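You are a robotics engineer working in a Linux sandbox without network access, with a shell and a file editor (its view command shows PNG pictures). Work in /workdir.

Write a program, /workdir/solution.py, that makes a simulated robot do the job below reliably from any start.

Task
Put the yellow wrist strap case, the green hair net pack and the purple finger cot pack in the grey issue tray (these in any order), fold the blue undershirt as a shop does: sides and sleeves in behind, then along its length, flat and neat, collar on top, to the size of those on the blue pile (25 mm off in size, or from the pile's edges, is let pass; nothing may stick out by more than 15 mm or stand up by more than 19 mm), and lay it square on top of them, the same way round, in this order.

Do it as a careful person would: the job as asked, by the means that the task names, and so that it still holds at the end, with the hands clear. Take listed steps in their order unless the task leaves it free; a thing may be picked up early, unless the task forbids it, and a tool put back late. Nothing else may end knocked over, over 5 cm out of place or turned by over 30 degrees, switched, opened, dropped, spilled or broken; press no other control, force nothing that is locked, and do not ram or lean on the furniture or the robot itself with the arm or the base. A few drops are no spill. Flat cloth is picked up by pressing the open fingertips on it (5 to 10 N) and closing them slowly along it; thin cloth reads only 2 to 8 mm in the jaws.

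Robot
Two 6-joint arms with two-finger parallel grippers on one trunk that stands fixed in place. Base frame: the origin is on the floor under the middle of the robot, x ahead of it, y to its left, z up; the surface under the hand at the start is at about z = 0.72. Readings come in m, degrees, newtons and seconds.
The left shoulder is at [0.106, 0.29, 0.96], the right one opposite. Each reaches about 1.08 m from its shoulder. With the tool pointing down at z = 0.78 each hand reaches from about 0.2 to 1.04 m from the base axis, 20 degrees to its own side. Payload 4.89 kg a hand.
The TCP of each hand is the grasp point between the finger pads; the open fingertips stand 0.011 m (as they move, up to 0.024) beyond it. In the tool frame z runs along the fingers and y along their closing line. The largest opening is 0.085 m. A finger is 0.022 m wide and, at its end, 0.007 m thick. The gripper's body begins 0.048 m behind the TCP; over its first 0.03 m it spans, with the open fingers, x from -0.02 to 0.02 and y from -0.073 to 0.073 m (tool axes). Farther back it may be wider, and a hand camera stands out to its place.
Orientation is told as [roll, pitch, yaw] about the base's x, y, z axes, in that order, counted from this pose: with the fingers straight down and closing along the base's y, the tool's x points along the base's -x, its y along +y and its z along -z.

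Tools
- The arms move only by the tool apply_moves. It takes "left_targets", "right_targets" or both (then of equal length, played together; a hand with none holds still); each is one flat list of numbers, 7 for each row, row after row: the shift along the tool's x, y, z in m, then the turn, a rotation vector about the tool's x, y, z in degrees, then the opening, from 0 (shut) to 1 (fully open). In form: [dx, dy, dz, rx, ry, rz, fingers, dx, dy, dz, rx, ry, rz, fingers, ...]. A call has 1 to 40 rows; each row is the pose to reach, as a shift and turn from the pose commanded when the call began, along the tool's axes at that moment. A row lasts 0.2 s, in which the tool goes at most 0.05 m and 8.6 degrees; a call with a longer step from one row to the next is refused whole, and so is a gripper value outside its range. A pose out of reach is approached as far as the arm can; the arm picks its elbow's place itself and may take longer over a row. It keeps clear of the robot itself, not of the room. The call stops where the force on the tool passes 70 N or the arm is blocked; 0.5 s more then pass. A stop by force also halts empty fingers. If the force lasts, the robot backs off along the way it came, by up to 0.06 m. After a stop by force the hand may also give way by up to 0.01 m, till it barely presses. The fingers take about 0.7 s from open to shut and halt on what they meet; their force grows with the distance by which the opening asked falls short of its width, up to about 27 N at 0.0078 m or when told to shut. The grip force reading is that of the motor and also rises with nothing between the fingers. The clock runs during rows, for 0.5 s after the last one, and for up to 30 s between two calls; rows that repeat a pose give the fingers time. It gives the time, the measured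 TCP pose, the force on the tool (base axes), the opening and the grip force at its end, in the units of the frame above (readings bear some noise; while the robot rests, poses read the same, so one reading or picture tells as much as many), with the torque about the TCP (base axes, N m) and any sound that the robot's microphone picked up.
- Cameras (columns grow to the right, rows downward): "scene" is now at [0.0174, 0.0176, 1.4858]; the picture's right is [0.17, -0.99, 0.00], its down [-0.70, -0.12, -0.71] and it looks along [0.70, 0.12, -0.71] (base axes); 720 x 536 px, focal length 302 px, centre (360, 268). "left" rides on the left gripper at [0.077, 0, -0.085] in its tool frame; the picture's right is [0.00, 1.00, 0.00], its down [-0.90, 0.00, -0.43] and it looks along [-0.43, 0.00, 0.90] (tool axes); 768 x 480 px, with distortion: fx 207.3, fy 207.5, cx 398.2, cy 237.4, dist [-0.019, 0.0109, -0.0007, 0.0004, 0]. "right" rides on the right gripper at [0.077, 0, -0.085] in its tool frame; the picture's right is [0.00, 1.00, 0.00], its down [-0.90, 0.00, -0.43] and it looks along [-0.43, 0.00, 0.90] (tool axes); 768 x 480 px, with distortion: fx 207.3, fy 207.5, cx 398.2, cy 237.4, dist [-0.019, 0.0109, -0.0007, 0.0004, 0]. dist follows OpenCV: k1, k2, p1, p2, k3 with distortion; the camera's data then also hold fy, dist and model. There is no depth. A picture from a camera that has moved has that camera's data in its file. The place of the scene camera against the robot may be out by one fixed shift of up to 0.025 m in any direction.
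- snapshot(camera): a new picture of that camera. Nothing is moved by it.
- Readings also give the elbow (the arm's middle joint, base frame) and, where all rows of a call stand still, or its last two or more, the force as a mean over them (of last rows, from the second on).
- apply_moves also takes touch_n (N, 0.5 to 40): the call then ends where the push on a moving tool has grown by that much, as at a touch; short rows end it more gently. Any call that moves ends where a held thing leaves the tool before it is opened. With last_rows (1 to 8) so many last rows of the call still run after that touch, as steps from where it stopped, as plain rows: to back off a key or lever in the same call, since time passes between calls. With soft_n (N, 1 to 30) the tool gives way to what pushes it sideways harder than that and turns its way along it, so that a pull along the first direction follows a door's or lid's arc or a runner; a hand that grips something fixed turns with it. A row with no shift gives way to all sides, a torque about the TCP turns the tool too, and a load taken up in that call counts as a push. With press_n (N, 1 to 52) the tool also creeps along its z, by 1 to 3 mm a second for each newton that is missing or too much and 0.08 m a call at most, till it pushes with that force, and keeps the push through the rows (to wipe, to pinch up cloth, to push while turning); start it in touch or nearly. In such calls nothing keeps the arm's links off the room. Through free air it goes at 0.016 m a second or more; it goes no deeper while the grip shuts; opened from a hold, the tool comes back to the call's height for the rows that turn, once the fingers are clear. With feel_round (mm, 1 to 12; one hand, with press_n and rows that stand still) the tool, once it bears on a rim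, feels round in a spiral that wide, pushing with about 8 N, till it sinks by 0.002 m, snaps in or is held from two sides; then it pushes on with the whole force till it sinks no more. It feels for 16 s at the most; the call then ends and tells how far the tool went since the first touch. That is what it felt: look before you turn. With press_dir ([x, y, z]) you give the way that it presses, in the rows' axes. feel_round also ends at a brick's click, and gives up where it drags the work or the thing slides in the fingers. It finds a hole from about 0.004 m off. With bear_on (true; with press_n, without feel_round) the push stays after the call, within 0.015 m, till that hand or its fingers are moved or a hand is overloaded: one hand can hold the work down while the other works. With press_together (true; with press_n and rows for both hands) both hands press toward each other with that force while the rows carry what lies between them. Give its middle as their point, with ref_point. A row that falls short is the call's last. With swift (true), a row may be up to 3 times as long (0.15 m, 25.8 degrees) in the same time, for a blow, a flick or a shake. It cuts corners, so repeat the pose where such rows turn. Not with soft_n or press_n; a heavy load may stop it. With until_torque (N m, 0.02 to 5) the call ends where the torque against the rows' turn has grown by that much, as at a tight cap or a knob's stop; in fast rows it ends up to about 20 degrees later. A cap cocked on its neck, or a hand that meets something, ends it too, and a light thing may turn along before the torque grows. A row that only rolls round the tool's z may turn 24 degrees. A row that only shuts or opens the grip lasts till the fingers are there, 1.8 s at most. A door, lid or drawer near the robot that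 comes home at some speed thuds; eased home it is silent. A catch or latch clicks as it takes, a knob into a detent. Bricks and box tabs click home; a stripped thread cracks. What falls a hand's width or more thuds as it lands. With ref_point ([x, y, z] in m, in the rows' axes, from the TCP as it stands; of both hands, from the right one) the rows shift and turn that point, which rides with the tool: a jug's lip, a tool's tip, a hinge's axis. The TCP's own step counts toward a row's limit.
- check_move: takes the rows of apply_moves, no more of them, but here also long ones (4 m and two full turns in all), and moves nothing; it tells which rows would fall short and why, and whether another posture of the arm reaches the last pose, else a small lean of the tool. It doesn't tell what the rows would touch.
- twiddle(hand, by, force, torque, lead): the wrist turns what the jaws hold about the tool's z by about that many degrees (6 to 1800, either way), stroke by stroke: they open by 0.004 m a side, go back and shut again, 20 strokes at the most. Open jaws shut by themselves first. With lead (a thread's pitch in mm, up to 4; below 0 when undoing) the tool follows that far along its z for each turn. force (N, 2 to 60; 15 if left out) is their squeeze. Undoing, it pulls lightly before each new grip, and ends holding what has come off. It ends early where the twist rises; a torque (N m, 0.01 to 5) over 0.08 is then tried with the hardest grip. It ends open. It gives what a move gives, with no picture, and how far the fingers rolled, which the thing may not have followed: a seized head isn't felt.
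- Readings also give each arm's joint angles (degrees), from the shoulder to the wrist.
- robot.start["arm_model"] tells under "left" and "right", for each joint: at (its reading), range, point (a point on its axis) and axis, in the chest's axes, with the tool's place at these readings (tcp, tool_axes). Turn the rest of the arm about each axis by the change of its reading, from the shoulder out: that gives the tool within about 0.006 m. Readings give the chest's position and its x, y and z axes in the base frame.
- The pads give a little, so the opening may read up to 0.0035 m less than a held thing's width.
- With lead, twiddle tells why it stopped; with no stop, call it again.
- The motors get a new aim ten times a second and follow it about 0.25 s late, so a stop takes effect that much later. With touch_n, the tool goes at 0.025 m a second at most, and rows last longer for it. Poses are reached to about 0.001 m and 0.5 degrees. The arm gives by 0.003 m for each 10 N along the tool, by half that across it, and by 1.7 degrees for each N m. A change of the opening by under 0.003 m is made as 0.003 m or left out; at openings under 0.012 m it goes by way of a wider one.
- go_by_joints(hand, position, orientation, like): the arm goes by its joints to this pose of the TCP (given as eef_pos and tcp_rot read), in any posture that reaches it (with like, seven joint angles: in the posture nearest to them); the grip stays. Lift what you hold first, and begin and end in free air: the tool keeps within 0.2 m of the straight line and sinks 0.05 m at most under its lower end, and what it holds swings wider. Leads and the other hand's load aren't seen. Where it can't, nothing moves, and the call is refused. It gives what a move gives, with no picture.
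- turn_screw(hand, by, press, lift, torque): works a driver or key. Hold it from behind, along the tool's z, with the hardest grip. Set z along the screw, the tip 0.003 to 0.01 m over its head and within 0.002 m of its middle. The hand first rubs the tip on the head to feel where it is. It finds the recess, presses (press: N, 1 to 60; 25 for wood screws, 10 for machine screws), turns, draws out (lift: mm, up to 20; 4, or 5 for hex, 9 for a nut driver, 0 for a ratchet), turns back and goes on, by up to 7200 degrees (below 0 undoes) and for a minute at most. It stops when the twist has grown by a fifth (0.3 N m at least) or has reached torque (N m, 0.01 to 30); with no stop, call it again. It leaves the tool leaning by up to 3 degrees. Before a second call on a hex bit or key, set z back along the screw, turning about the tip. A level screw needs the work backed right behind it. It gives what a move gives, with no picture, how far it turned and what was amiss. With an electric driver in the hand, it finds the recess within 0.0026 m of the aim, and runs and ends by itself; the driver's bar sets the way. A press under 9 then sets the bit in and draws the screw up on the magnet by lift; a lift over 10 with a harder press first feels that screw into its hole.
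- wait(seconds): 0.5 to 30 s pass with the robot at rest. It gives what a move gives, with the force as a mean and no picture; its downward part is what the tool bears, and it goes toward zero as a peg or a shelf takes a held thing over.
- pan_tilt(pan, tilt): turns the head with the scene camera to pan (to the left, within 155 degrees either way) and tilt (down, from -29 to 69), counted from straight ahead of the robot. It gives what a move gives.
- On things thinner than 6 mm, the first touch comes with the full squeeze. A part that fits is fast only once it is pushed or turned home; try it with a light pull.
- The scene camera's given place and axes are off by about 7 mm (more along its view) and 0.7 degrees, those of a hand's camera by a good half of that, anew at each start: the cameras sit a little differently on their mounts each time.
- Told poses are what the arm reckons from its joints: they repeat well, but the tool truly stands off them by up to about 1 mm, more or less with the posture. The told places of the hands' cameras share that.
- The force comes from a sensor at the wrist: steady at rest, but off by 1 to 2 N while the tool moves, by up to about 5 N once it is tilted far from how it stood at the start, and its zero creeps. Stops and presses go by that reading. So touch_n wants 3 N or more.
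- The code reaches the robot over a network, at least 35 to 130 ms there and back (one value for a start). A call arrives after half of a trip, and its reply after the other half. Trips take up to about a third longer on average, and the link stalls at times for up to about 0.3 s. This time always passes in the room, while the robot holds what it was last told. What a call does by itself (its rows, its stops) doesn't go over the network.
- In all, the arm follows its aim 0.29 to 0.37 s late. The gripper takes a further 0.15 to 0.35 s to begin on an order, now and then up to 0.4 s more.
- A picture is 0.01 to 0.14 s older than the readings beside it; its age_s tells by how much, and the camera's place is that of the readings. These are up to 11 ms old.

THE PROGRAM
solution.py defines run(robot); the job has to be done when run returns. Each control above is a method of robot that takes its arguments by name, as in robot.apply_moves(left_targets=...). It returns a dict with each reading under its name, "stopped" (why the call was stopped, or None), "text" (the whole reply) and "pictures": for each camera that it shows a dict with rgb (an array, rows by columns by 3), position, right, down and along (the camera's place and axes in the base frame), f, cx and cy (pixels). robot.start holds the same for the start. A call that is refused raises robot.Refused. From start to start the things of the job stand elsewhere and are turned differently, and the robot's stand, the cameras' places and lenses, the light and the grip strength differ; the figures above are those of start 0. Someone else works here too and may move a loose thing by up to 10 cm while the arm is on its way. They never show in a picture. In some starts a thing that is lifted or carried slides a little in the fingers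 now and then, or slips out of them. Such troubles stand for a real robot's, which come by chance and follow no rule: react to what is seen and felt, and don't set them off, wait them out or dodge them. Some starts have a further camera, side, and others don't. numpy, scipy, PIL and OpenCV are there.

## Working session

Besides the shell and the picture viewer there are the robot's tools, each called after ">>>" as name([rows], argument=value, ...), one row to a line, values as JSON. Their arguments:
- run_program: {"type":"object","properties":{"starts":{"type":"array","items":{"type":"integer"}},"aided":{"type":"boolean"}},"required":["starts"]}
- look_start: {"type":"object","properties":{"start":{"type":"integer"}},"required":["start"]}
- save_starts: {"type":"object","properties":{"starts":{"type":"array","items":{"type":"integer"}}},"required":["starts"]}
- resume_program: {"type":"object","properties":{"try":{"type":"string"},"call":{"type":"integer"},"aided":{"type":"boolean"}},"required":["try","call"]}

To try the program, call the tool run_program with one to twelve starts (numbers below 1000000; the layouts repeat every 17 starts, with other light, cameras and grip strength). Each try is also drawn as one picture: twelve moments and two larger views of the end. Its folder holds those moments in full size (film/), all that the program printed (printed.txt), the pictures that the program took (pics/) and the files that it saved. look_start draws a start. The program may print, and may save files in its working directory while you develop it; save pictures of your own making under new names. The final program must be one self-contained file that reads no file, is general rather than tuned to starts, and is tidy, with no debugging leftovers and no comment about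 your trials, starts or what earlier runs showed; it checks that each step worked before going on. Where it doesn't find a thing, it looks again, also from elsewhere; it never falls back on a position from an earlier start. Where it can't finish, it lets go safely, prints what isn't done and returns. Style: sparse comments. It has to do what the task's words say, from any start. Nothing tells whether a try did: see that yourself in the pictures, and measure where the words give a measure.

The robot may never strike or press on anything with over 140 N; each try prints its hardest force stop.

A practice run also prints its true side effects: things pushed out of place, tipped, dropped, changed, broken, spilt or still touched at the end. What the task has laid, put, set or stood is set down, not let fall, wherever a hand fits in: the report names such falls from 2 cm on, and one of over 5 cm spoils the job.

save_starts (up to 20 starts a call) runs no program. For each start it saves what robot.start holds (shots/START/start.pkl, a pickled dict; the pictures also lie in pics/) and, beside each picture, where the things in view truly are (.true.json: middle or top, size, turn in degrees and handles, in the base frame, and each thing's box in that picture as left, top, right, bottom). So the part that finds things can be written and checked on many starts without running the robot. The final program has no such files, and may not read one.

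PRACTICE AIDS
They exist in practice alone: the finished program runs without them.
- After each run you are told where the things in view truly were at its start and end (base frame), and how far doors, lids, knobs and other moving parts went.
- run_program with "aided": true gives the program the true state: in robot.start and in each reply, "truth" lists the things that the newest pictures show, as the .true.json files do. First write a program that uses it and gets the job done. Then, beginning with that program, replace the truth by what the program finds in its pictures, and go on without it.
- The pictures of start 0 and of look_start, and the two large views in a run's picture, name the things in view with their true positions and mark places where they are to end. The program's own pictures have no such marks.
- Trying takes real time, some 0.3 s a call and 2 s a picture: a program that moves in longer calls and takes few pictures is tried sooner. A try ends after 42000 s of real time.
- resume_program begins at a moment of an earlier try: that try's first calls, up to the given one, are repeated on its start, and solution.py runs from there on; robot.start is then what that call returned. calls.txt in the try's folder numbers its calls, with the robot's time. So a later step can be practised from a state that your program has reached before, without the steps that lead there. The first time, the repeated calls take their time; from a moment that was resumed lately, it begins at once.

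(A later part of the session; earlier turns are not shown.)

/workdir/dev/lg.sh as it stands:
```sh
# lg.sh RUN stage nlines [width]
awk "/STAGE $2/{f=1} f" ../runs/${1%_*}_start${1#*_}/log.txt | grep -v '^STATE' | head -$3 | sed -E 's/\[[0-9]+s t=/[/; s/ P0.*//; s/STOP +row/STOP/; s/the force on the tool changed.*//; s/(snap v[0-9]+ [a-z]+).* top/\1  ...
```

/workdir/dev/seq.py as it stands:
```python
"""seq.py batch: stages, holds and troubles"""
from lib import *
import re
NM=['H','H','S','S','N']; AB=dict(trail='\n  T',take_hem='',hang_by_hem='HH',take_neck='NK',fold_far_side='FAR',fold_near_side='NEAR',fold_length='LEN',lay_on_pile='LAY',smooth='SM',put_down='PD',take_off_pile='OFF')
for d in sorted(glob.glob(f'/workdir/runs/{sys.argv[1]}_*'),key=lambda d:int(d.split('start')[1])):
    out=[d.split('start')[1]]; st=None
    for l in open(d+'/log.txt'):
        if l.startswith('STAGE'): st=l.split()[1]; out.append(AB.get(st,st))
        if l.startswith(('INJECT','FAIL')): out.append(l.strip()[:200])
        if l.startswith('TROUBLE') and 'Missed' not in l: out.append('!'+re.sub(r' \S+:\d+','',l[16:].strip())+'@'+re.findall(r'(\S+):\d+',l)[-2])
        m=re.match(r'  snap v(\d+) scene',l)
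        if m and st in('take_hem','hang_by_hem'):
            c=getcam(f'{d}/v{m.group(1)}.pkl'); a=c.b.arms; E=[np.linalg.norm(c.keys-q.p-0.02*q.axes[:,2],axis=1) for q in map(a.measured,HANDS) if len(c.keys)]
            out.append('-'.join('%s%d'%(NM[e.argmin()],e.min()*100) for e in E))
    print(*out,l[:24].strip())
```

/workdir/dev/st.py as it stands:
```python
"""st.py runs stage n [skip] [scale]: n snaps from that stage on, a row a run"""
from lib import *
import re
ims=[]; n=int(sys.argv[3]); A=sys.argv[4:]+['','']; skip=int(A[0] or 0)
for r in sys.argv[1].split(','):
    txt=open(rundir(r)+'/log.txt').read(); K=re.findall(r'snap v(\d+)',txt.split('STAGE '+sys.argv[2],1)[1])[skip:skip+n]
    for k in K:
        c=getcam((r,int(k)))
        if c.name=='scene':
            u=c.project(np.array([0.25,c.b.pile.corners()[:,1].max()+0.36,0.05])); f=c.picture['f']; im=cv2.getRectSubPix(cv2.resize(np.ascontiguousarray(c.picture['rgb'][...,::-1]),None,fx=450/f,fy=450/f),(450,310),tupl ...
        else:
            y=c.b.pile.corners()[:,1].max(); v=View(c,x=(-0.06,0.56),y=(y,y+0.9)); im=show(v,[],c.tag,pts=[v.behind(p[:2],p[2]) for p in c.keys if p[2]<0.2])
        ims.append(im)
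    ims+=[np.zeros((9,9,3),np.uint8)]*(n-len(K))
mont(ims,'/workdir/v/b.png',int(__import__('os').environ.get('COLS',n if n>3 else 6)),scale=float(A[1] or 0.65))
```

```bash
cd /workdir && cat parts/d_bench.py; cat parts/dbg.py
```

```text
# ---------------------------------------------------------------- the bench

EYE = np.array([0.077, 0.0, -0.085])
LOOK_LEANS = (10, -5, 20, 30, 40, 50)
TRAY_LEANS = (0, 15, 28, 38, 46)


class Bench:
    """Finds the table, the tray and the pile, and points the cameras."""

    def __init__(self, robot):
        self.robot, self.arms = robot, Arms(robot)
        self.mount = {h: [Camera(self.arms, h, robot.start["pictures"][h]).mount_error()] for h in HANDS}
        self.left_end = self.tray = self.pile = None

    def look(self, name, **window):
        picture = self.robot.snapshot(camera=name)["pictures"][name]
        return View(Camera(self.arms, name, picture, *self.mount.get(name, ())), **window)

    def calibrate(self, hand, xy, height=0.4):
        """Finds the tilt of a hand's camera from two pictures of one place, taken a third of a turn apart."""
        arms, maps = self.arms, []
        turns = [tool(arms.bearing(hand, xy) + spin) for spin in (-60, 60)]
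        poses = [Pose(at(xy, height) - axes @ EYE, axes, JAW) for axes in turns]
        if not all(arms.reaches(hand, pose) for pose in poses):
            return
        for pose in poses:
            arms.settle({hand: pose})
            view = self.look(hand, x=xy[0] + SPAN * 0.18, y=xy[1] + SPAN * 0.18, step=0.001)
            maps.append(np.float32(ndimage.gaussian_laplace(view.light, 3) * ~grown(~view.seen, 12)))
        moved = (np.array(cv2.minMaxLoc(cv2.matchTemplate(maps[0], maps[1][25:-25, 25:-25], cv2.TM_CCORR))[3]) - 25) / 1000
        error = turns[1][:, :2] @ np.linalg.solve((turns[0] - turns[1])[:2, :2], moved)
        spin, camera = np.cross(UP, error) / pose.p[2], view.camera
        self.mount[hand] = [self.mount[hand][0] + camera.axes @ np.cross(spin, camera.eye - pose.p), camera.axes @ spin]

    def vantage(self, hand, xy, height=0.44, leans=LOOK_LEANS, other=None):
        """A pose from which the hand's camera has xy in the part of its picture that is free of fingers."""
        arms = self.arms
        for lean in leans:
            for yaw in (0, arms.bearing(hand, xy)):
                axes = tool(yaw, lean)
                eye = at(xy - direction(yaw) * height * math.tan(math.radians(lean + 10)), height)
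                pose = Pose(eye - axes @ EYE, axes, JAW)
                if arms.reaches(hand, pose) and arms.gap({hand: pose, OTHER[hand]: other or arms.pose(OTHER[hand])}, False) > 0.018:
                    return pose
        raise Trouble(f"the {hand} camera cannot be brought to look at {np.round(xy, 2)}")

    def look_at(self, hand, xy, height=0.44, leans=LOOK_LEANS, alone=False, **window):
        """Looks with a hand's camera; with `alone`, the other hand goes out of the way."""
        goals = {OTHER[hand]: self.resting(OTHER[hand])} if alone else {}
        goals[hand] = self.vantage(hand, np.array(xy), height, leans, goals.get(OTHER[hand]))
        self.arms.settle(goals)
        return self.look(hand, **window)

    def resting(self, hand):
        base = self.arms.base[hand][:2]
        way = np.array([0.1, self.left_end - (0.25 if hand == "left" else 1.15)]) - base
        xy = base + unit(way) * np.clip(norm(way), 0.45, 0.55)
        return Pose(at(xy, 0.33), tool(heading(way), 10), JAW)

    def find_table(self):
        arms = self.arms
        for name in ("right", "left", "scene"):
            view = self.look(name, x=(-0.1, 1.1), y=(-0.9, 0.7))
            strength, angle, depth = find_edge(view, np.arange(-70, 70, 0.5))
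            if strength > 12:
                break
        else:
            raise Trouble("the table's edge is not to be seen")
        arms.set_frame(arms.origin + at(direction(angle) * depth, 0), turn(UP, angle))
        self.find_ends(("right", "scene", "left"), (0.3, 0.9))

    def find_ends(self, names, y):
        strength, _, offset = max(find_edge(self.look(name, x=(0.0, 0.6), y=y), [-90]) for name in names)
        if strength < 3:
            raise Trouble("the table's left end is not to be seen")
        self.left_end, self.arms.walls = -offset, WALL_GAP * SPAN - offset - [TABLE_WIDTH, 0]

    def find_pile(self):
        arms = self.arms
        arms.travel({"left": self.resting("left")})
        for xy in ([0.3, self.left_end - 1.0], [0.4, self.left_end - 1.1], [0.35, self.left_end - 0.8]):
            pile = find_pile(self.look_at("right", xy, 0.55), 0.05)
            if pile:
                break
        else:
            raise Trouble("the pile is not to be seen")
        axes = tool(arms.bearing("right", pile.xy))
        arms.travel({"right": Pose(at(pile.point(-0.05, 0), 0.12), axes, 0.03)})
        arms.play()
        arms.move("right", by=-0.09 * UP, speed=0.2)
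        arms.play(touch_n=3)
        pile.height = arms.measured("right").p[2] - tip_drop(axes, 0.03)
        arms.move("right", by=0.06 * UP)
        self.pile = pile
        self.calibrate("right", pile.point(-0.1, 0.07))
        self.calibrate("left", np.array([min(0.1, arms.base["left"][0] + 0.75), self.left_end - 0.29]))
        self.find_ends(["left"], self.left_end + SPAN * 0.08)
        self.measure_pile()

    def measure_pile(self):
        for height in (0.44, 0.55):
            pile = find_pile(self.look_at("right", self.pile.xy + [0.06, 0], height, alone=True), self.pile.height, self.pile)
            if pile:
                self.pile = pile
                return
        raise Trouble("the pile cannot be measured")


# ---------------------------------------------------------------- packs

class Packs:
    """Puts the three packs in the tray."""

    def __init__(self, bench):
        self.bench, self.arms = bench, bench.arms
        self.area = np.array([0.28, bench.left_end - 0.27])
        self.hand = min(HANDS, key=lambda h: norm(self.area - self.arms.base[h][:2]))
        self.found, self.home = {}, None

    def take_stock(self):
        """Finds the tray and the packs that are not in it, or that lie in the way of the others there."""
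        bench, tray, stowed, astray, self.found = self.bench, None, set(), {}, {}
        for offset, height in (([0, 0], 0.46), ([0.15, 0], 0.36), ([-0.1, 0], 0.33), ([0.05, -0.15], 0.4)):
            view = bench.look_at(self.hand, self.area + offset, height, y=(bench.left_end - 0.8, bench.left_end))
            tray = find_tray(view) or tray
            for colour in set(PACKS) - stowed:
                if tray and (view.mask(colour) & (tray.outside(view.before(view.grid, 0.03)) < -0.008)).sum() > 60:
                    stowed.add(colour)
                pack = find_pack(view, colour)
                if pack and tray and tray.outside(pack.corners()).max() > 0.01:
                    self.found[colour] = pack
                elif pack and tray and norm(pack.xy - self.slot(colour, tray)) > 0.015:
                    astray[colour] = pack
            missing = [colour + " pack" for colour in PACKS if colour not in stowed | set(self.found)]
            if not missing:
                bench.tray, self.found = tray, self.found and (astray or self.found)
                return
        raise Trouble("not to be seen: " + (", ".join(missing) if tray else "the tray"))

    def stow(self):
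        bench, other = self.bench, OTHER[self.hand]
        self.arms.travel({other: bench.vantage(other, self.area - [0, 0.45]) if other == "right" else bench.resting(other)})
        tray_near = False
        for _ in range(14):
            self.take_stock()
            if not self.found:
                return
            self.measure_tray()
            ready = [colour for colour in self.found if self.plan(colour)]
            if ready:
                self.carry(max(ready, key=self.room))
            elif tray_near:
                colour = max(self.found, key=lambda colour: self.found[colour].xy[1])
                self.nudge(colour, self.area - [0.1, 0] - self.found[colour].xy)
            tray_near = not ready and not tray_near and self.bring_tray_near()
        raise Trouble("the packs cannot be got into the tray")

    def room(self, colour):
        """Free space for the fingers beside a pack."""
        pack = self.found[colour]
        others = [box for name, box in self.found.items() if name != colour]
        sides = [pack.point(a, b) for a in SPAN * 0.015 for b in SPAN * pack.width / 2]
        return min(np.abs(box.outside(sides)).min() for box in others + [self.bench.tray])

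    def slot(self, colour, tray):
        """The widest pack lies in the tray's near half, the others side by side behind it."""
        return tray.point(*{"yellow": (-0.048, 0.005), "green": (0.046, 0.0262), "purple": (0.047, -0.0312)}[colour])

    @staticmethod
    def hold(xy, yaw, lean, width, cant=0.0):
        axes = turn(at(direction(yaw), 0), cant) @ tool(yaw, lean)
        return Pose(at(xy, 0.019 + abs(cant) / 4000) - 0.012 * axes[:, 2], axes, width)

    def within_reach(self, pose):
        return all(self.arms.reaches(self.hand, pose.but(by=UP * z)) for z in (-0.01, 0.1))

    def plan(self, colour):
        """The grip's yaw and cant at the pack, its yaw at the tray and its lean; None if there is none."""
        pack, tray = self.found[colour], self.bench.tray
        for cant, lean in itertools.product((0, 12, -12), (0, 12, -12, 22, -25, -35)):
            options = []
            for pick, place in itertools.product((pack.yaw, pack.yaw + 180), (tray.yaw, tray.yaw + 180)):
                poses = [self.hold(pack.xy, pick, lean, JAW, cant), self.hold(self.slot(colour, tray), place, lean, JAW)]
                rolls = [self.arms.roll(self.hand, pose) for pose in poses]
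                if all(map(self.within_reach, poses)):
                    options.append((abs(rolls[0] - rolls[1]) + abs(rolls[0]) / 2, pick, cant, place, lean))
            if options:
                return min(options)[1:]
        return None

    def pick(self, colour):
        arms, hand = self.arms, self.hand
        for _ in range(3):
            pack, plan = self.found[colour], self.plan(colour)
            if not plan:
                return None
            yaw, cant, place, lean = plan
            pose = self.hold(pack.xy, yaw, lean, JAW, cant)
            arms.settle({hand: pose.but(by=-0.085 * pose.axes[:, 2])})
            view = self.bench.look(hand, x=pack.xy[0] + SPAN * 0.17, y=pack.xy[1] + SPAN * 0.17, step=0.001)
            seen = find_pack(view, colour)
            if not seen:
                return None
            self.found[colour] = seen
            if norm(seen.xy - pack.xy) < 0.015 and abs(wrap(seen.yaw - yaw, 180)) < 12:
                break
        else:
            return None
        opening = min(JAW, seen.width + 2 * np.clip(self.room(colour) - 0.014, 0.005, 0.012))
        pose = self.hold(seen.xy, yaw + wrap(seen.yaw - yaw, 180), lean, opening, cant)
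        arms.go({hand: pose.but(by=0.028 * UP)}, 0.2, rows=3)
        arms.play()
        arms.go({hand: pose}, 0.2)
        if arms.play(touch_n=6):
            arms.move(hand, by=0.05 * UP)
            return self.nudge(colour)
        arms.move(hand, width=seen.width - 0.004)
        arms.move(hand, rows=1)
        arms.play()
        return (place, lean) if arms.squeezes(hand) else self.let_go(opening)

    def let_go(self, opening):
        self.arms.move(self.hand, width=opening)
        self.arms.move(self.hand, rows=1)
        self.arms.move(self.hand, by=0.06 * UP, speed=0.15)
        self.arms.play()

    def carry(self, colour):
        arms, hand, bench = self.arms, self.hand, self.bench
        grip = self.pick(colour)
        if not grip:
            return
        origin, opening = arms.pose(hand), arms.width(hand) + 0.007
        goal = self.hold(self.slot(colour, bench.tray), *grip, origin.width).but(by=TRAY_FLOOR * UP)
        arms.move(hand, by=0.046 * UP, speed=0.15)
        for place in (goal, origin):
            arms.move(hand, rows=1)
            arms.go({hand: place.but(at(place.p, origin.p[2] + 0.046))}, 0.24)
            if arms.play() or not arms.squeezes(hand):
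                break
            if place is goal and self.tray_moved():
                continue
            arms.move(hand, by=at(-self.slide(colour, place), 0))
            arms.move(hand, at(arms.pose(hand).p, place.p[2] + 0.005), speed=0.2)
            if not arms.play(touch_n=3):
                arms.move(hand, by=-0.005 * UP)
                break
            if place is origin or arms.pose(hand).p[2] < place.p[2] + 0.02:
                arms.move(hand, by=-0.003 * UP)
                break
            arms.move(hand, at(place.p, origin.p[2] + 0.046))
        self.let_go(opening)

    def slide(self, colour, place):
        """How far the pack that hangs over its place has slid in the fingers."""
        pack, xy, along = self.found[colour], (place.p + 0.012 * place.axes[:, 2])[:2], unit(place.axes[:2, 0])
        view = self.bench.look(self.hand, x=xy[0] + SPAN * 0.1, y=xy[1] + SPAN * 0.1, step=0.001, floor=0.046)
        seen = view.grid[opened(view.mask(colour), 2)] @ along
        due = Box(*xy, heading(along), pack.length, pack.width, PACK_HEIGHT).shadow(view.eye) @ along
        return along * (np.clip(seen.max() - due.max(), -0.03, 0.03) if len(seen) else 0.0)

    def nudge(self, colour, way=None):
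        """Slides a pack that the fingers cannot get around, with their tips on its top."""
        arms, hand, pack, tray = self.arms, self.hand, self.found[colour], self.bench.tray
        others = [box for box in (*self.found.values(), tray) if box is not pack]
        if tray.outside(pack.xy) < 0:
            way = self.slot(colour, tray) - pack.xy
        elif way is None:
            way = pack.xy - min(others, key=lambda box: box.outside(pack.xy)).xy
        poses = [self.hold(pack.xy, arms.bearing(hand, pack.xy), lean, 0.012) for lean in (0, 15, 30)]
        pose = next((pose for pose in poses if arms.reaches(hand, pose.but(by=0.1 * UP))), poses[-1])
        arms.travel({hand: pose.but(by=0.07 * UP)})
        arms.play()
        arms.go({hand: pose.but(by=0.01 * UP)}, 0.2)
        if arms.play(touch_n=3):
            arms.move(hand, by=-0.001 * UP)
            arms.move(hand, by=at(unit(way) * min(norm(way), 0.03), 0), speed=0.05)
        arms.move(hand, by=0.05 * UP)

    def tray_moved(self):
        """Whether the other hand's camera sees bare table where the tray's floor should be."""
        tray = self.bench.tray
        view = self.bench.look(OTHER[self.hand], y=(tray.xy[1] - 0.6, tray.xy[1] + 0.2))
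        bare = opened(view.seen & (view.light > 0.8), 10)
        return (bare & (tray.outside(view.grid) < -0.005)).sum() * view.step ** 2 > 0.0015

    def rim(self, tray, lean):
        """The fingers astride the tray's right wall."""
        axes = tool(tray.yaw, lean)
        return Pose(at(tray.point(0.034 - tray.length / 2, 0.0015 - tray.width / 2), 0.012 + tip_drop(axes, 0)), axes, 0.028)

    def lean_for(self, *trays, leans=TRAY_LEANS):
        return next((lean for lean in leans
                     if all(self.arms.reaches(self.hand, self.rim(tray, lean).but(by=z * UP))
                            for tray in trays for z in (0, 0.06))), None)

    def bring_tray_near(self):
        tray = self.bench.tray
        spots = sorted(itertools.product(np.arange(0.3, 0.55, 0.01), self.bench.left_end - np.arange(0.14, 0.35, 0.02)),
                       key=lambda xy: norm(xy - tray.xy))
        for place in (tray.placed(xy, self.arms.bearing(self.hand, xy)) for xy in spots):
            clear = all(place.outside(pack.corners()).min() > 0.03 for pack in self.found.values())
            slots = [self.slot(colour, place) + 0.015 for colour in PACKS]
            if clear and all(self.within_reach(self.hold(xy, place.yaw, 22, JAW)) for xy in slots):
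                return self.move_tray(place)
        return False

    def parking(self):
        """A place for the tray that leaves the table's front part to the shirt."""
        tray = self.bench.tray
        places = (tray.placed([x, self.bench.left_end - 0.15], 0) for x in np.arange(0.66, tray.xy[0], -0.01))
        return next((place for place in places if self.lean_for(tray, place, leans=TRAY_LEANS[:-1]) is not None), tray)

    def measure_tray(self):
        bench, xy = self.bench, self.bench.tray.xy
        view = bench.look_at(self.hand, xy, 0.3, x=(0.1, 0.79), y=xy[1] + SPAN * 0.25)
        bench.tray = find_tray(view) or bench.tray
        return view

    def move_tray(self, goal):
        arms, hand, bench = self.arms, self.hand, self.bench
        for _ in range(5):
            case, tray = find_pack(self.measure_tray(), "yellow"), bench.tray
            lean = self.lean_for(tray, goal)
            if lean is None or norm(tray.xy - goal.xy) < 0.015 and abs(tray.yaw - goal.yaw) < 8:
                break
            if case and (tray.xy - case.xy) @ direction(tray.yaw + 90) > 0.014:
                self.found = {"yellow": case}
                self.nudge("yellow")
            pose = self.rim(tray, lean)
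            arms.travel({hand: pose.but(by=0.06 * UP)})
            arms.go({hand: pose.but(by=0.03 * UP)}, 0.2)
            arms.play()
            arms.go({hand: pose}, 0.2)
            if not arms.play(touch_n=5):
                arms.move(hand, width=0.0)
                arms.play()
            if 0.0008 < arms.width(hand) < 0.008:
                arms.go({hand: self.rim(goal, lean).but(width=0.0, by=0.001 * UP)}, 0.12)
                self.home, bench.tray = self.home or tray, goal
            self.let_go(pose.width)
        return norm(bench.tray.xy - goal.xy) < 0.03


import time as _time, pickle as _pickle, traceback as _tb
def _log(*a): print(*a, file=open('log.txt', 'a'))
STRICT = True
class Spy:
    def __init__(s, robot):
        s.r = robot; s.start = robot.start; s.t0 = _time.time(); s.n = 0; s.shirt = None; s.things = {}; s.bench = None; s.Refused = robot.Refused; s.k = 0
        s.note(robot.start); print('wall', _time.strftime('%H:%M:%S'))
    def note(s, r):
        for t in r.get('truth') or []:
            s.things[t['name']] = t
            if t['name'] == 'blue undershirt': s.shirt = t
    def keys(s): return s.bench.arms.local(s.shirt['own_corners'] + [s.shirt['neck']])
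    def state(s):
        b = s.bench; a = b.arms; bx = lambda q: q and [*map(float, q.xy), float(q.yaw), float(q.length), float(q.width), float(q.height)]
        return dict(origin=a.origin.tolist(), frame=a.frame.tolist(), left_end=b.left_end and float(b.left_end), tray=bx(b.tray), pile=bx(b.pile), shift={h: np.array(v).tolist() for h, v in b.mount.items()})
    def __getattr__(s, name):
        def call(**kw):
            l = getattr(s.r, name)(**kw); s.note(l); a = s.bench.arms; s.n += name != 'snapshot'
            head = f"#{s.n} [{_time.time()-s.t0:.0f}s t={l.get('time_s')}]"
            if name == 'snapshot':
                s.k += 1; p = dict(l['pictures'][kw['camera']]); cv2.imwrite(f'v{s.k:03d}.png', np.array(p.pop('rgb'))[..., ::-1])
                _pickle.dump(dict(pic=p, name=kw['camera'], reading={k: v for k, v in a.reading.items() if k != 'pictures'}, truth=l.get('truth'), **s.state()), open(f'v{s.k:03d}.pkl', 'wb'))
                t = [t for t in l.get('truth') or [] if t['name'] == 'blue undershirt']
                _log(f'  snap v{s.k:03d}', kw['camera'], *([np.round(s.keys(), 3).tolist(), 'top', t[0]['top_z']] if t else []), *['P%.3f,%.3f,%d' % (*a.local(q['centre'])[:2], q['yaw']) for q in l.get('truth') or [] if q['name'].startswith('folded')])
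            else:
                hs = [h for h in HANDS if h + '_targets' in kw]
                _log(head, name if name != 'apply_moves' else len(kw[hs[0] + '_targets']) // 7, *[f'{k}={v}' for k, v in kw.items() if 'targets' not in k and k not in ('swift', 'press_dir')],
                      *[f"|{h[0]} {np.round(a.local(l[h+'_eef_pos']),3).tolist()} F{np.round(l[h+'_wrist_force'] @ a.frame, 1).tolist()} w{l[h+'_gripper_width']}".replace(', ', ',') for h in hs], ('STOP ' + l['stopped'][10:70]) if l['stopped'] else '')
            if STRICT and l.get('stopped') and 'touch_n' not in kw and 'held thing' not in l['stopped']: raise RuntimeError(l['stopped'] + str([l[h + k] for h in HANDS for k in ('_joint angles', '_eef_pos', '_tcp_rot')]))
            return l
        return call
def restore(b, robot, d):
    b.robot, b.arms = robot, Arms(robot); a = b.arms; a.set_frame(np.array(d['origin']), np.array(d['frame'])); b.left_end = d['left_end']; a.walls = np.array([-1.412, 0.012]) + d['left_end'] if d['left_end'] else a.walls
    b.mount = {h: list(np.array(v).reshape(-1, 3)) for h, v in d['shift'].items()}; b.tray, b.pile = [d[k] and Box(*d[k]) for k in ('tray', 'pile')]
    for h in HANDS:
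        if a.width(h) < 0.02 and a.reading[h + '_finger_force'] > 2: a.sent[h].width = 0.0
    return b
def begin(robot, state=None):
    if robot.start['time_s'] > 1: state = STATES[min(STATES, key=lambda t: abs(t - robot.start['time_s']))]
    r = Spy(robot); r.bench = restore(Bench.__new__(Bench), r, state) if state else Bench(r); return r.bench
def logged(f):
    def run(robot):
        try: f(robot)
        except Exception: _log('FAIL', *[f'{q.name}:{q.lineno}' for q in _tb.extract_tb(__import__('sys').exc_info()[2])], _tb.format_exc().splitlines()[-1])
    return run
_play = Arms.play
def _spyplay(s, **kw):
    q = {h: list(s.queue[h]) or [s.sent[h]] for h in HANDS}
    try: return _play(s, **kw)
    except Trouble:
        n = max(map(len, q.values())); P = [{h: q[h][min(i, len(q[h]) - 1)] for h in HANDS} for i in range(n)]; G = [s.gap(p) for p in P]; i = int(np.argmin(G))
        _log('gaps', np.round(G, 2).tolist(), *[(h, np.round(p.p, 3), np.round(p.axes[:, 2], 2), s.links(h, p.p, p.axes) is not None, round(s.roll(h, p))) for h, p in P[i].items()]); raise
Arms.play = _spyplay
_slide = Packs.slide
def _spyslide(s, *a):
    v = _slide(s, *a); _log('slide', v.round(4)); return v
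Packs.slide = _spyslide
_survey = Shirt.survey
def _spysurvey(s):
    try: return _survey(s)
    finally: _log('SURVEY', s.bench.robot.k)
Shirt.survey = _spysurvey
def PEEK(s): pass
```

```bash
cd /workdir/dev && python seq.py 067 | cut -c1-330; cat fin.py; cat tr.sh; ls ../runs | grep ^067
```

```text
90 
  T  S2-S1 HH NK FAR NEAR LEN LAY SM INJECT 1 #129 [3446s t=369.6] 2 |
91 
  T  S1-S1 HH NK FAR NEAR LEN LAY !hem and shoulders do not come up together@attempt PD 
  T  !the right hand cannot get at the corner at [0.23 0.34]@take_corners PD 
  T  S12-H16 !the hands do not hold the shirt by its ends@spread PD #149 [4197s t=418.9] 2 |
92 
  T  S2-S1 HH NK FAR NEAR LEN LAY SM INJECT 0 #136 [3437s t=389.6] 2 |
93 
  T  S2-S0 HH NK FAR NEAR LEN LAY SM INJECT 1 #132 [3328s t=367.2] 2 |
94 
  T  S2-S1 HH NK FAR NEAR LEN LAY SM INJECT 0 #135 [3557s t=372.5] 2 |
95 
  T  S12-H4 S13-S1 HH NK FAR NEAR LEN LAY SM INJECT 0 #140 [3505s t=393.4] 2 |
96 
  T  S2-S2 HH NK FAR NEAR LEN LAY SM INJECT 0 #126 [3284s t=349.4] 2 |
97 
  T  S2-S0 HH NK FAR NEAR LEN LAY SM INJECT 0 #145 [3435s t=396.5] 2 |
100 
  T  S10-S1 HH NK FAR NEAR LEN LAY SM INJECT 0 #123 [3161s t=346.5] 2 |
101 
  T  S3-S2 HH NK FAR NEAR LEN LAY SM INJECT 1 !a move is out of reach or brings the arms too close together@_spyplay OFF PD 
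  T  H8-S1 S2-S1 HH NK FAR NEAR LEN LAY SM INJECT 1 !a move is out of reach or brings the arms too close together@_spyplay OFF PD 
  T  !the right hand cannot get at the corner at [0.21 0.4 ]@take_corners PD #227 [6165s t=682.6] 2 |
102 
  T  S2-S1 HH NK FAR NEAR LEN LAY SM INJECT 0 #151 [3406s t=406.9] 2 |
104 
  T  S1-S3 HH NK FAR NEAR LEN LAY SM INJECT 0 #146 [3635s t=416.4] 2 |
"""fin.py run[,run] [last]: reliefs"""
from lib import *
import re
ims=[]
for r in sys.argv[1].split(','):
  K=re.findall(r'SURVEY (\d+)',open(rundir(r)+'/log.txt').read())
  for k in ([K[0],K[-1]][:len(K)] if sys.argv[2:] else K):
    cams=[getcam((r,int(k)-i)) for i in (2,1,0)]; c=cams[1]; p=c.b.pile; t0=time.time()
    try: R_=Relief(cams,p)
    except Trouble as e: print(r,k,e); continue
    Z=R_.height; xy=p.point(R_.cells[...,:1],R_.cells[...,1:]); a=np.uint8(cv2.remap(c.rgb,c.project(np.insert(xy,2,p.height+0.012,axis=2)),None,1).clip(0,255))[::-1,::-1,::-1].copy()
    im=cv2.applyColorMap(np.uint8((Z/0.05).clip(0,1)*255),cv2.COLORMAP_JET); im[~R_.cloth]=0; im=im[::-1,::-1].copy(); q=np.percentile(Z[~grown(~R_.cloth,4)],[10,50,90,100])*1000
    for i in (a,im): cv2.rectangle(i,*[tuple(int(v/R_.STEP) for v in (0.19+s*p.width/2,0.23+s*p.length/2)) for s in (-1,1)],(0,0,255),1)
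    t=c.T.get('blue undershirt'); cv2.putText(a,c.tag+(' top %d'%((t['top_z']-0.779)*1000+.5) if t else ''),(4,16),0,0.5,(0,0,255),1); cv2.putText(im,'%d %d %d %d'%tuple(q.round()),(4,16),0,0.5,(255,255,255),1); ims+=[a,im]
    print(r,k,'out near,right / far,left',((R_.bounds()*SPAN[:,None]-[p.length/2,p.width/2])*1000).round().tolist(),'%.1fs'%(time.time()-t0))
mont(ims,'/workdir/v/a.png',6 if len(ims)%8 else 8,scale=0.8 if len(ims)%8 else 0.7)
for d in ../runs/$1_start*; do echo "== ${d##*start} $(tail -1 $d/log.txt | cut -c1-24)"; grep -E 'TROUBLE|FAIL|^gaps' $d/log.txt | sed -E 's/(fold_and_lay|g|attempt|_nosmooth|run|do|_spyfal):[0-9]+ //g' | cut -c1-${2:-260}; done
067_start100
067_start101
067_start102
067_start104
067_start90
067_start91
067_start92
067_start93
067_start94
067_start95
067_start96
067_start97
```

```bash
cd /workdir/dev && sh tr.sh 067 330; cat lib.py | head -70; for r in 90 92 93 94 95 96 97 100 101 102 104; do python - <<EOF
import re
L=open('../runs/067_start$r/log.txt').read().splitlines()
out=[];top=None
for l in L:
    m=re.search(r' top ([\d.]+)',l)
    if m: top=float(m.group(1))
    if l.startswith('SURVEY'): out.append(str(round((top-0.779)*1000)))
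    if l.startswith('INJECT'): out.append(l)
print($r,*out)
EOF
done
```

```text
== 100 #123 [3161s t=346.5] 2 |
== 101 #227 [6165s t=682.6] 2 |
TROUBLE Trouble a move is out of reach or brings the arms too close together survey:1648 settle:284 _spyplay:1826 play:300
gaps [0.09, 0.09, 0.09, 0.09, 0.09, 0.09, 0.09, 0.09, 0.09, 0.09, 0.09, -1.0, -1.0, -1.0, 0.09, 0.09, 0.09] ('left', array([0.1  , 0.423, 0.33 ]), array([ 0.17,  0.  , -0.98]), True, 17) ('right', array([ 0.517, -0.281,  0.098]), array([ 0.,  0., -1.]), False, -75)
TROUBLE Trouble a move is out of reach or brings the arms too close together survey:1648 settle:284 _spyplay:1826 play:300
gaps [0.09, 0.09, 0.09, 0.09, 0.09, 0.09, 0.09, 0.09, 0.09, 0.09, 0.09, -1.0, -1.0, -1.0, 0.09, 0.09, 0.09] ('left', array([0.1  , 0.423, 0.33 ]), array([ 0.17,  0.  , -0.98]), True, 17) ('right', array([ 0.515, -0.283,  0.098]), array([-0.,  0., -1.]), False, -73)
TROUBLE Trouble the right hand cannot get at the corner at [0.21 0.4 ] take_hem:1409 take_corners:1399 scooping:1218
== 102 #151 [3406s t=406.9] 2 |
== 104 #146 [3635s t=416.4] 2 |
== 90 #129 [3446s t=369.6] 2 |
== 91 #149 [4197s t=418.9] 2 |
TROUBLE Trouble hem and shoulders do not come up together lay_on_pile:1613
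TROUBLE Trouble the right hand cannot get at the corner at [0.23 0.34] take_hem:1409 take_corners:1399 scooping:1218
TROUBLE Trouble the hands do not hold the shirt by its ends take_hem:1411 spread:1405 stretch:1273
== 92 #136 [3437s t=389.6] 2 |
== 93 #132 [3328s t=367.2] 2 |
== 94 #135 [3557s t=372.5] 2 |
== 95 #140 [3505s t=393.4] 2 |
== 96 #126 [3284s t=349.4] 2 |
== 97 #145 [3435s t=396.5] 2 |
import glob,pickle,json,time,sys
from mont import mont
exec(''.join(open(f).read() for f in sorted(glob.glob('/workdir/parts/?_*.py'))))
def start(s): return pickle.load(open(f'/workdir/shots/{s}/start.pkl','rb'))
def truth(s): return {t['name']:t for c in ('left','right','scene') for t in json.load(open(f'/workdir/shots/{s}/pics/000_{c}.true.json'))['things']}
def R(st): return type('R',(),{'start':st})
def show(v,polys=(),label='',mask=None,scale=1,pts=()):
    im=(v.rgb*190).clip(0,255).astype(np.uint8)[...,::-1].copy(); im[~v.seen]=im[~v.seen]//2+np.uint8([0,0,50])
    if mask is not None: im[mask&grown(~mask,1)]=(0,255,255)
    im=cv2.resize(im,None,fx=scale,fy=scale,interpolation=cv2.INTER_AREA if scale<1 else cv2.INTER_CUBIC); c=lambda p:((((np.array(p)-v.corner)/v.step+0.5)*scale-0.5)*8).astype(np.int32)
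    for p in polys: cv2.polylines(im,[c(p)],True,(0,0,255),1,cv2.LINE_AA,3)
    for p in pts: cv2.circle(im,tuple(c(p[:2]).tolist()),24,(0,200,0),-1,cv2.LINE_AA,3)
    im=im.transpose(1,0,2)[::-1,::-1].copy()
    for i,l in enumerate(str(label).split('\n')): cv2.putText(im,l,(4,16+16*i),0,0.5,(0,255,255),1)
    return im
exec(open('/workdir/parts/dbg.py').read())
def rundir(r): return sorted(glob.glob(f'/workdir/runs/{r}*'))[-1] if '_' not in str(r) else '/workdir/runs/'+r.replace('_','_start')
def snaps(r): return sorted(glob.glob(rundir(r)+'/v???.pkl'))
def getcam(f):
    if isinstance(f,tuple): f=f'{rundir(f[0])}/v{f[1]:03d}.pkl'
    d=pickle.load(open(f,'rb')); b=restore(Bench.__new__(Bench),R(d['reading']),d); p=dict(d['pic'],rgb=cv2.imread(f[:-3]+'png')[...,::-1])
    c=Camera(b.arms,d['name'],p,*b.mount.get(d['name'],())); c.b=b; c.d=d; c.T={t['name']:t for t in d['truth'] or []}; c.tag=f.split('/')[-2].replace('start','')+' '+f[-7:-4]
    t=c.T.get('blue undershirt'); c.keys=b.arms.local(t['own_corners']+[t['neck']]) if t else []; return c
90 41 37 39 INJECT 1 37 38
92 46 42 41 INJECT 0 41 41
93 48 41 39 INJECT 1 39 38
94 37 31 INJECT 0 30 30
95 46 37 34 INJECT 0 34 46
96 42 40 40 INJECT 0 40 52
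97 45 42 31 INJECT 0 31 31
100 48 39 37 INJECT 0 37 37
101 50 41 34 INJECT 1 34 47 35 INJECT 1 35
102 49 39 39 INJECT 0 38 54
104 52 50 36 INJECT 0 34 34
```

```bash
cd /workdir/dev && sed -i 's/for k in (\[K\[0\],K\[-1\]\]\[:len(K)\] if sys.argv\[2:\] else K):/for k in ([K[int(i)] for i in sys.argv[2:]] if sys.argv[2:] and K else K):/' fin.py && python fin.py 067_90,067_92,067_93,067_94,067_95,067_96,067_97,067_100,067_101,067_102,067_104 -3
```

```text
067_90 55 out near,right / far,left [[-10.0, 8.0], [-4.0, -1.0]] 1.1s
067_92 55 out near,right / far,left [[-8.0, 2.0], [-15.0, 1.0]] 0.9s
067_93 55 out near,right / far,left [[-10.0, -7.0], [0.0, -2.0]] 1.0s
067_94 52 out near,right / far,left [[13.0, -2.0], [-20.0, -6.0]] 1.0s
067_95 59 out near,right / far,left [[-18.0, 7.0], [1.0, 8.0]] 0.9s
067_96 56 out near,right / far,left [[-3.0, 3.0], [-11.0, -11.0]] 1.0s
067_97 59 out near,right / far,left [[-13.0, 2.0], [-9.0, 8.0]] 1.0s
067_100 54 out near,right / far,left [[-11.0, 10.0], [-5.0, -6.0]] 1.0s
067_101 78 out near,right / far,left [[-19.0, 2.0], [-6.0, -2.0]] 1.0s
067_102 64 out near,right / far,left [[-9.0, 3.0], [-11.0, 9.0]] 1.0s
067_104 59 out near,right / far,left [[-9.0, 7.0], [-4.0, -8.0]] 1.0s
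```

View /workdir/v/a.png

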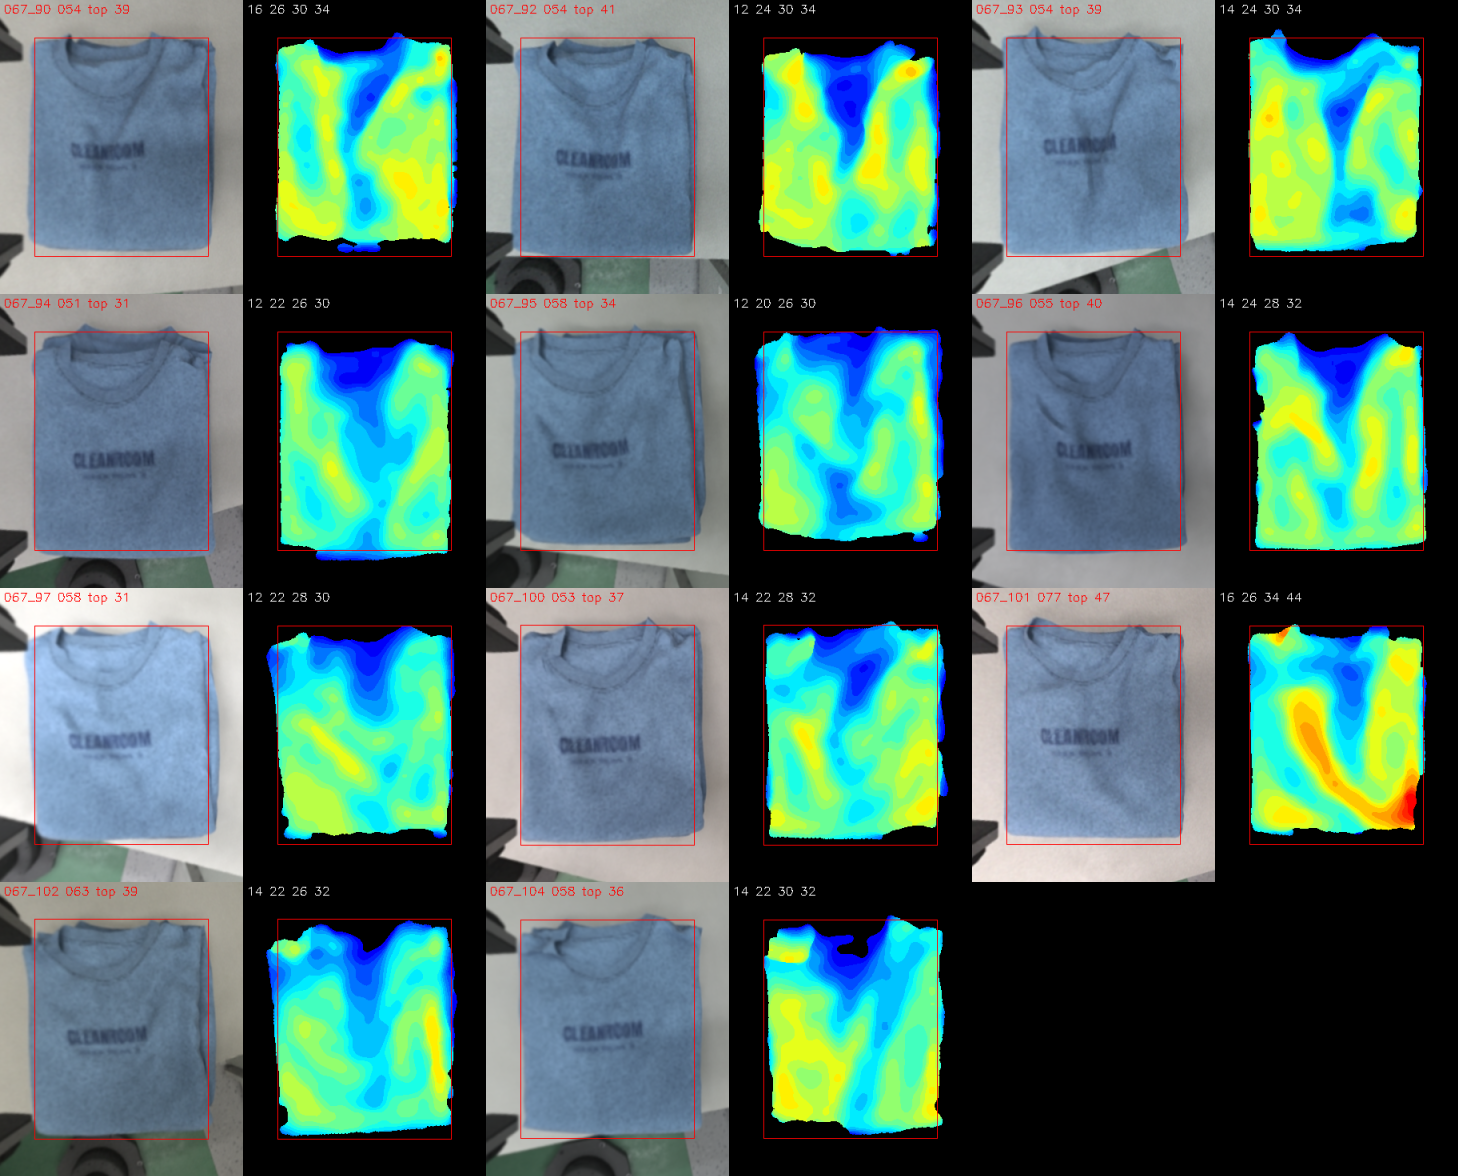

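```bash
cd /workdir/dev && sh lg.sh 067_91 fold_length 36 150 | grep -v "^  snap" | head -40; COLS=4 python st.py 067_91 fold_near_side 8 0 0.8; python t1.py 067_90,067_92,067_93,067_96,067_102,067_94; cat t1.py
```

```text
STAGE fold_length t 229.8 None
#90 [231.7] 6 |l [0.124,0.364,0.33] F[0.7,-0.5,-0.7] w0.0847 |r [0.185,-0.166,0.133] F[-0.5,1.3,1.4] w0.0351 
#91 [234.0] 7 |l [0.124,0.364,0.33] F[-0.2,0.1,-0.9] w0.0847 |r [0.125,-0.077,0.33] F[-0.3,0.1,-0.5] w0.0853 
#92 [239.9] 20 |l [0.101,-0.156,0.025] F[1.1,-0.5,5.6] w0.0035 |r [0.328,-0.094,0.097] F[-0.2,1.1,0.8] w0.0435 
#93 [244.0] 17 |l [0.097,-0.142,0.033] F[-0.2,-0.1,1.4] w0.0032 |r [0.326,-0.085,0.027] F[-0.4,0.9,4.0] w0.002 
#94 [249.8] 25 |l [0.076,-0.172,0.3] F[0.2,-0.8,-0.5] w0.0032 |r [0.313,-0.16,0.301] F[-0.4,0.7,-0.6] w0.002 
#95 [252.9] 11 |l [0.049,0.194,0.044] F[1.7,-1.3,-1.9] w0.0032 |r [0.286,0.17,0.052] F[-0.5,0.3,0.3] w0.002 
#96 [255.8] 9 |l [0.044,0.274,0.137] F[1.9,-0.8,-2.4] w0.0348 |r [0.275,0.21,0.128] F[-0.2,0.1,-0.4] w0.0357 
STAGE lay_on_pile t 255.8 [[0.0276, 0.202], [0.3085, 0.2063]]
#97 [257.9] 7 |l [0.099,0.372,0.331] F[-0.1,0.3,-0.3] w0.0853 |r [0.357,-0.41,0.37] F[-0.4,0.5,-0.6] w0.0853 
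#98 [260.1] 6 |l [0.099,0.371,0.331] F[0.1,0.5,-0.6] w0.0853 |r [0.366,-0.409,0.074] F[0.0,0.8,-0.1] w0.0699 
#99 [261.0] 1 |r [0.366,-0.409,0.072] F[-1.1,0.9,2.1] w0.0705 
#100 [261.9] 1 |r [0.366,-0.41,0.072] F[-1.4,0.9,4.3] w0.0705 
#101 [262.8] 1 |r [0.366,-0.41,0.071] F[-1.4,0.9,5.6] w0.0705 
#102 [264.3] 4 press_n=8.0 |r [0.333,-0.365,0.07] F[3.7,-3.0,7.8] w0.0713 
#103 [266.0] 5 |l [0.099,0.372,0.33] F[0.3,0.0,-0.6] w0.0853 |r [0.32,-0.361,0.366] F[-0.4,-0.4,-0.5] w0.0853 
#104 [267.8] 4 |l [0.152,0.064,0.329] F[-0.3,0.0,0.1] w0.0853 |r [0.098,-0.526,0.326] F[0.2,0.3,-0.4] w0.0853 
#105 [272.8] 19 |l [0.292,0.194,0.027] F[1.5,-0.8,4.6] w0.0043 |r [0.039,0.21,0.095] F[-1.1,0.1,-0.3] w0.0577 
#106 [276.9] 17 |l [0.291,0.18,0.035] F[0.2,0.2,1.4] w0.0041 |r [0.038,0.197,0.026] F[-1.4,1.9,7.4] w0.0064 
#107 [283.3] 22 |l [0.291,0.183,0.027] F[2.1,-1.4,4.6] w0.0055 |r [0.038,0.183,0.035] F[-0.1,0.5,4.1] w0.0052 
#108 [289.5] 22 |l [0.292,0.174,0.027] F[2.4,-1.3,4.4] w0.0049 |r [0.041,0.199,0.09] F[-0.9,-0.4,-0.2] w0.0768 
#109 [293.6] 17 |l [0.291,0.16,0.034] F[0.2,0.4,-0.1] w0.0043 |r [0.038,0.178,0.026] F[-1.5,1.0,5.4] w0.0061 
TROUBLE Trouble hem and shoulders do not come up together fold_and_lay:1717 g:1849 attempt:1076 lay_on_pile:1613
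#110 [296.5] 9 |l [0.291,0.16,0.118] F[0.9,0.3,-0.9] w0.0357 |r [0.037,0.162,0.034] F[-0.3,-0.4,3.8] w0.0061 
STAGE put_down t 296.5 None
#111 [299.9] 13 |l [0.099,0.372,0.33] F[0.8,0.4,-0.1] w0.0853 |r [0.182,0.092,0.772] F[-1.1,0.0,-1.5] w0.0061 
#112 [307.2] 30 |l [0.099,0.372,0.33] F[0.0,-0.4,-0.4] w0.0853 |r [0.325,-0.242,0.154] F[-0.9,0.4,0.1] w0.0853 
#113 [311.1] 15 |l [0.099,0.372,0.33] F[0.4,0.3,-0.9] w0.0853 |r [0.163,-0.421,0.154] F[-1.3,0.1,0.2] w0.0853 
#114 [312.6] 4 |l [0.099,0.372,0.33] F[-0.5,-0.1,-0.8] w0.0853 |r [0.334,-0.407,0.426] F[0.3,-0.3,-0.1] w0.0853 
from lib import *
import re
ims=[]
for r in sys.argv[1].split(','):
  K=re.findall(r'SURVEY (\d+)',open(rundir(r)+'/log.txt').read())
  for k in (K[0],K[-1]):
    for i in (2,1,0):
        c=getcam((r,int(k)-i)); p=c.b.pile; cells=np.moveaxis(np.mgrid[0.2:0.06:-0.0006,0.16:0:-0.0006],0,-1)
        a=cv2.remap(np.float32(c.picture['rgb']),c.project(np.insert(p.point(cells[...,:1],cells[...,1:]),2,p.height+0.015,axis=2)),None,cv2.INTER_CUBIC); a=np.uint8((a*150/np.median(a[...,1])).clip(0,255))[...,::-1].copy()
        cv2.putText(a,c.tag,(4,16),0,0.5,(0,0,255),1); cv2.drawMarker(a,(133,83),(0,0,255),0,8); ims.append(a)
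mont(ims,'/workdir/v/a.png',6,scale=1)
```

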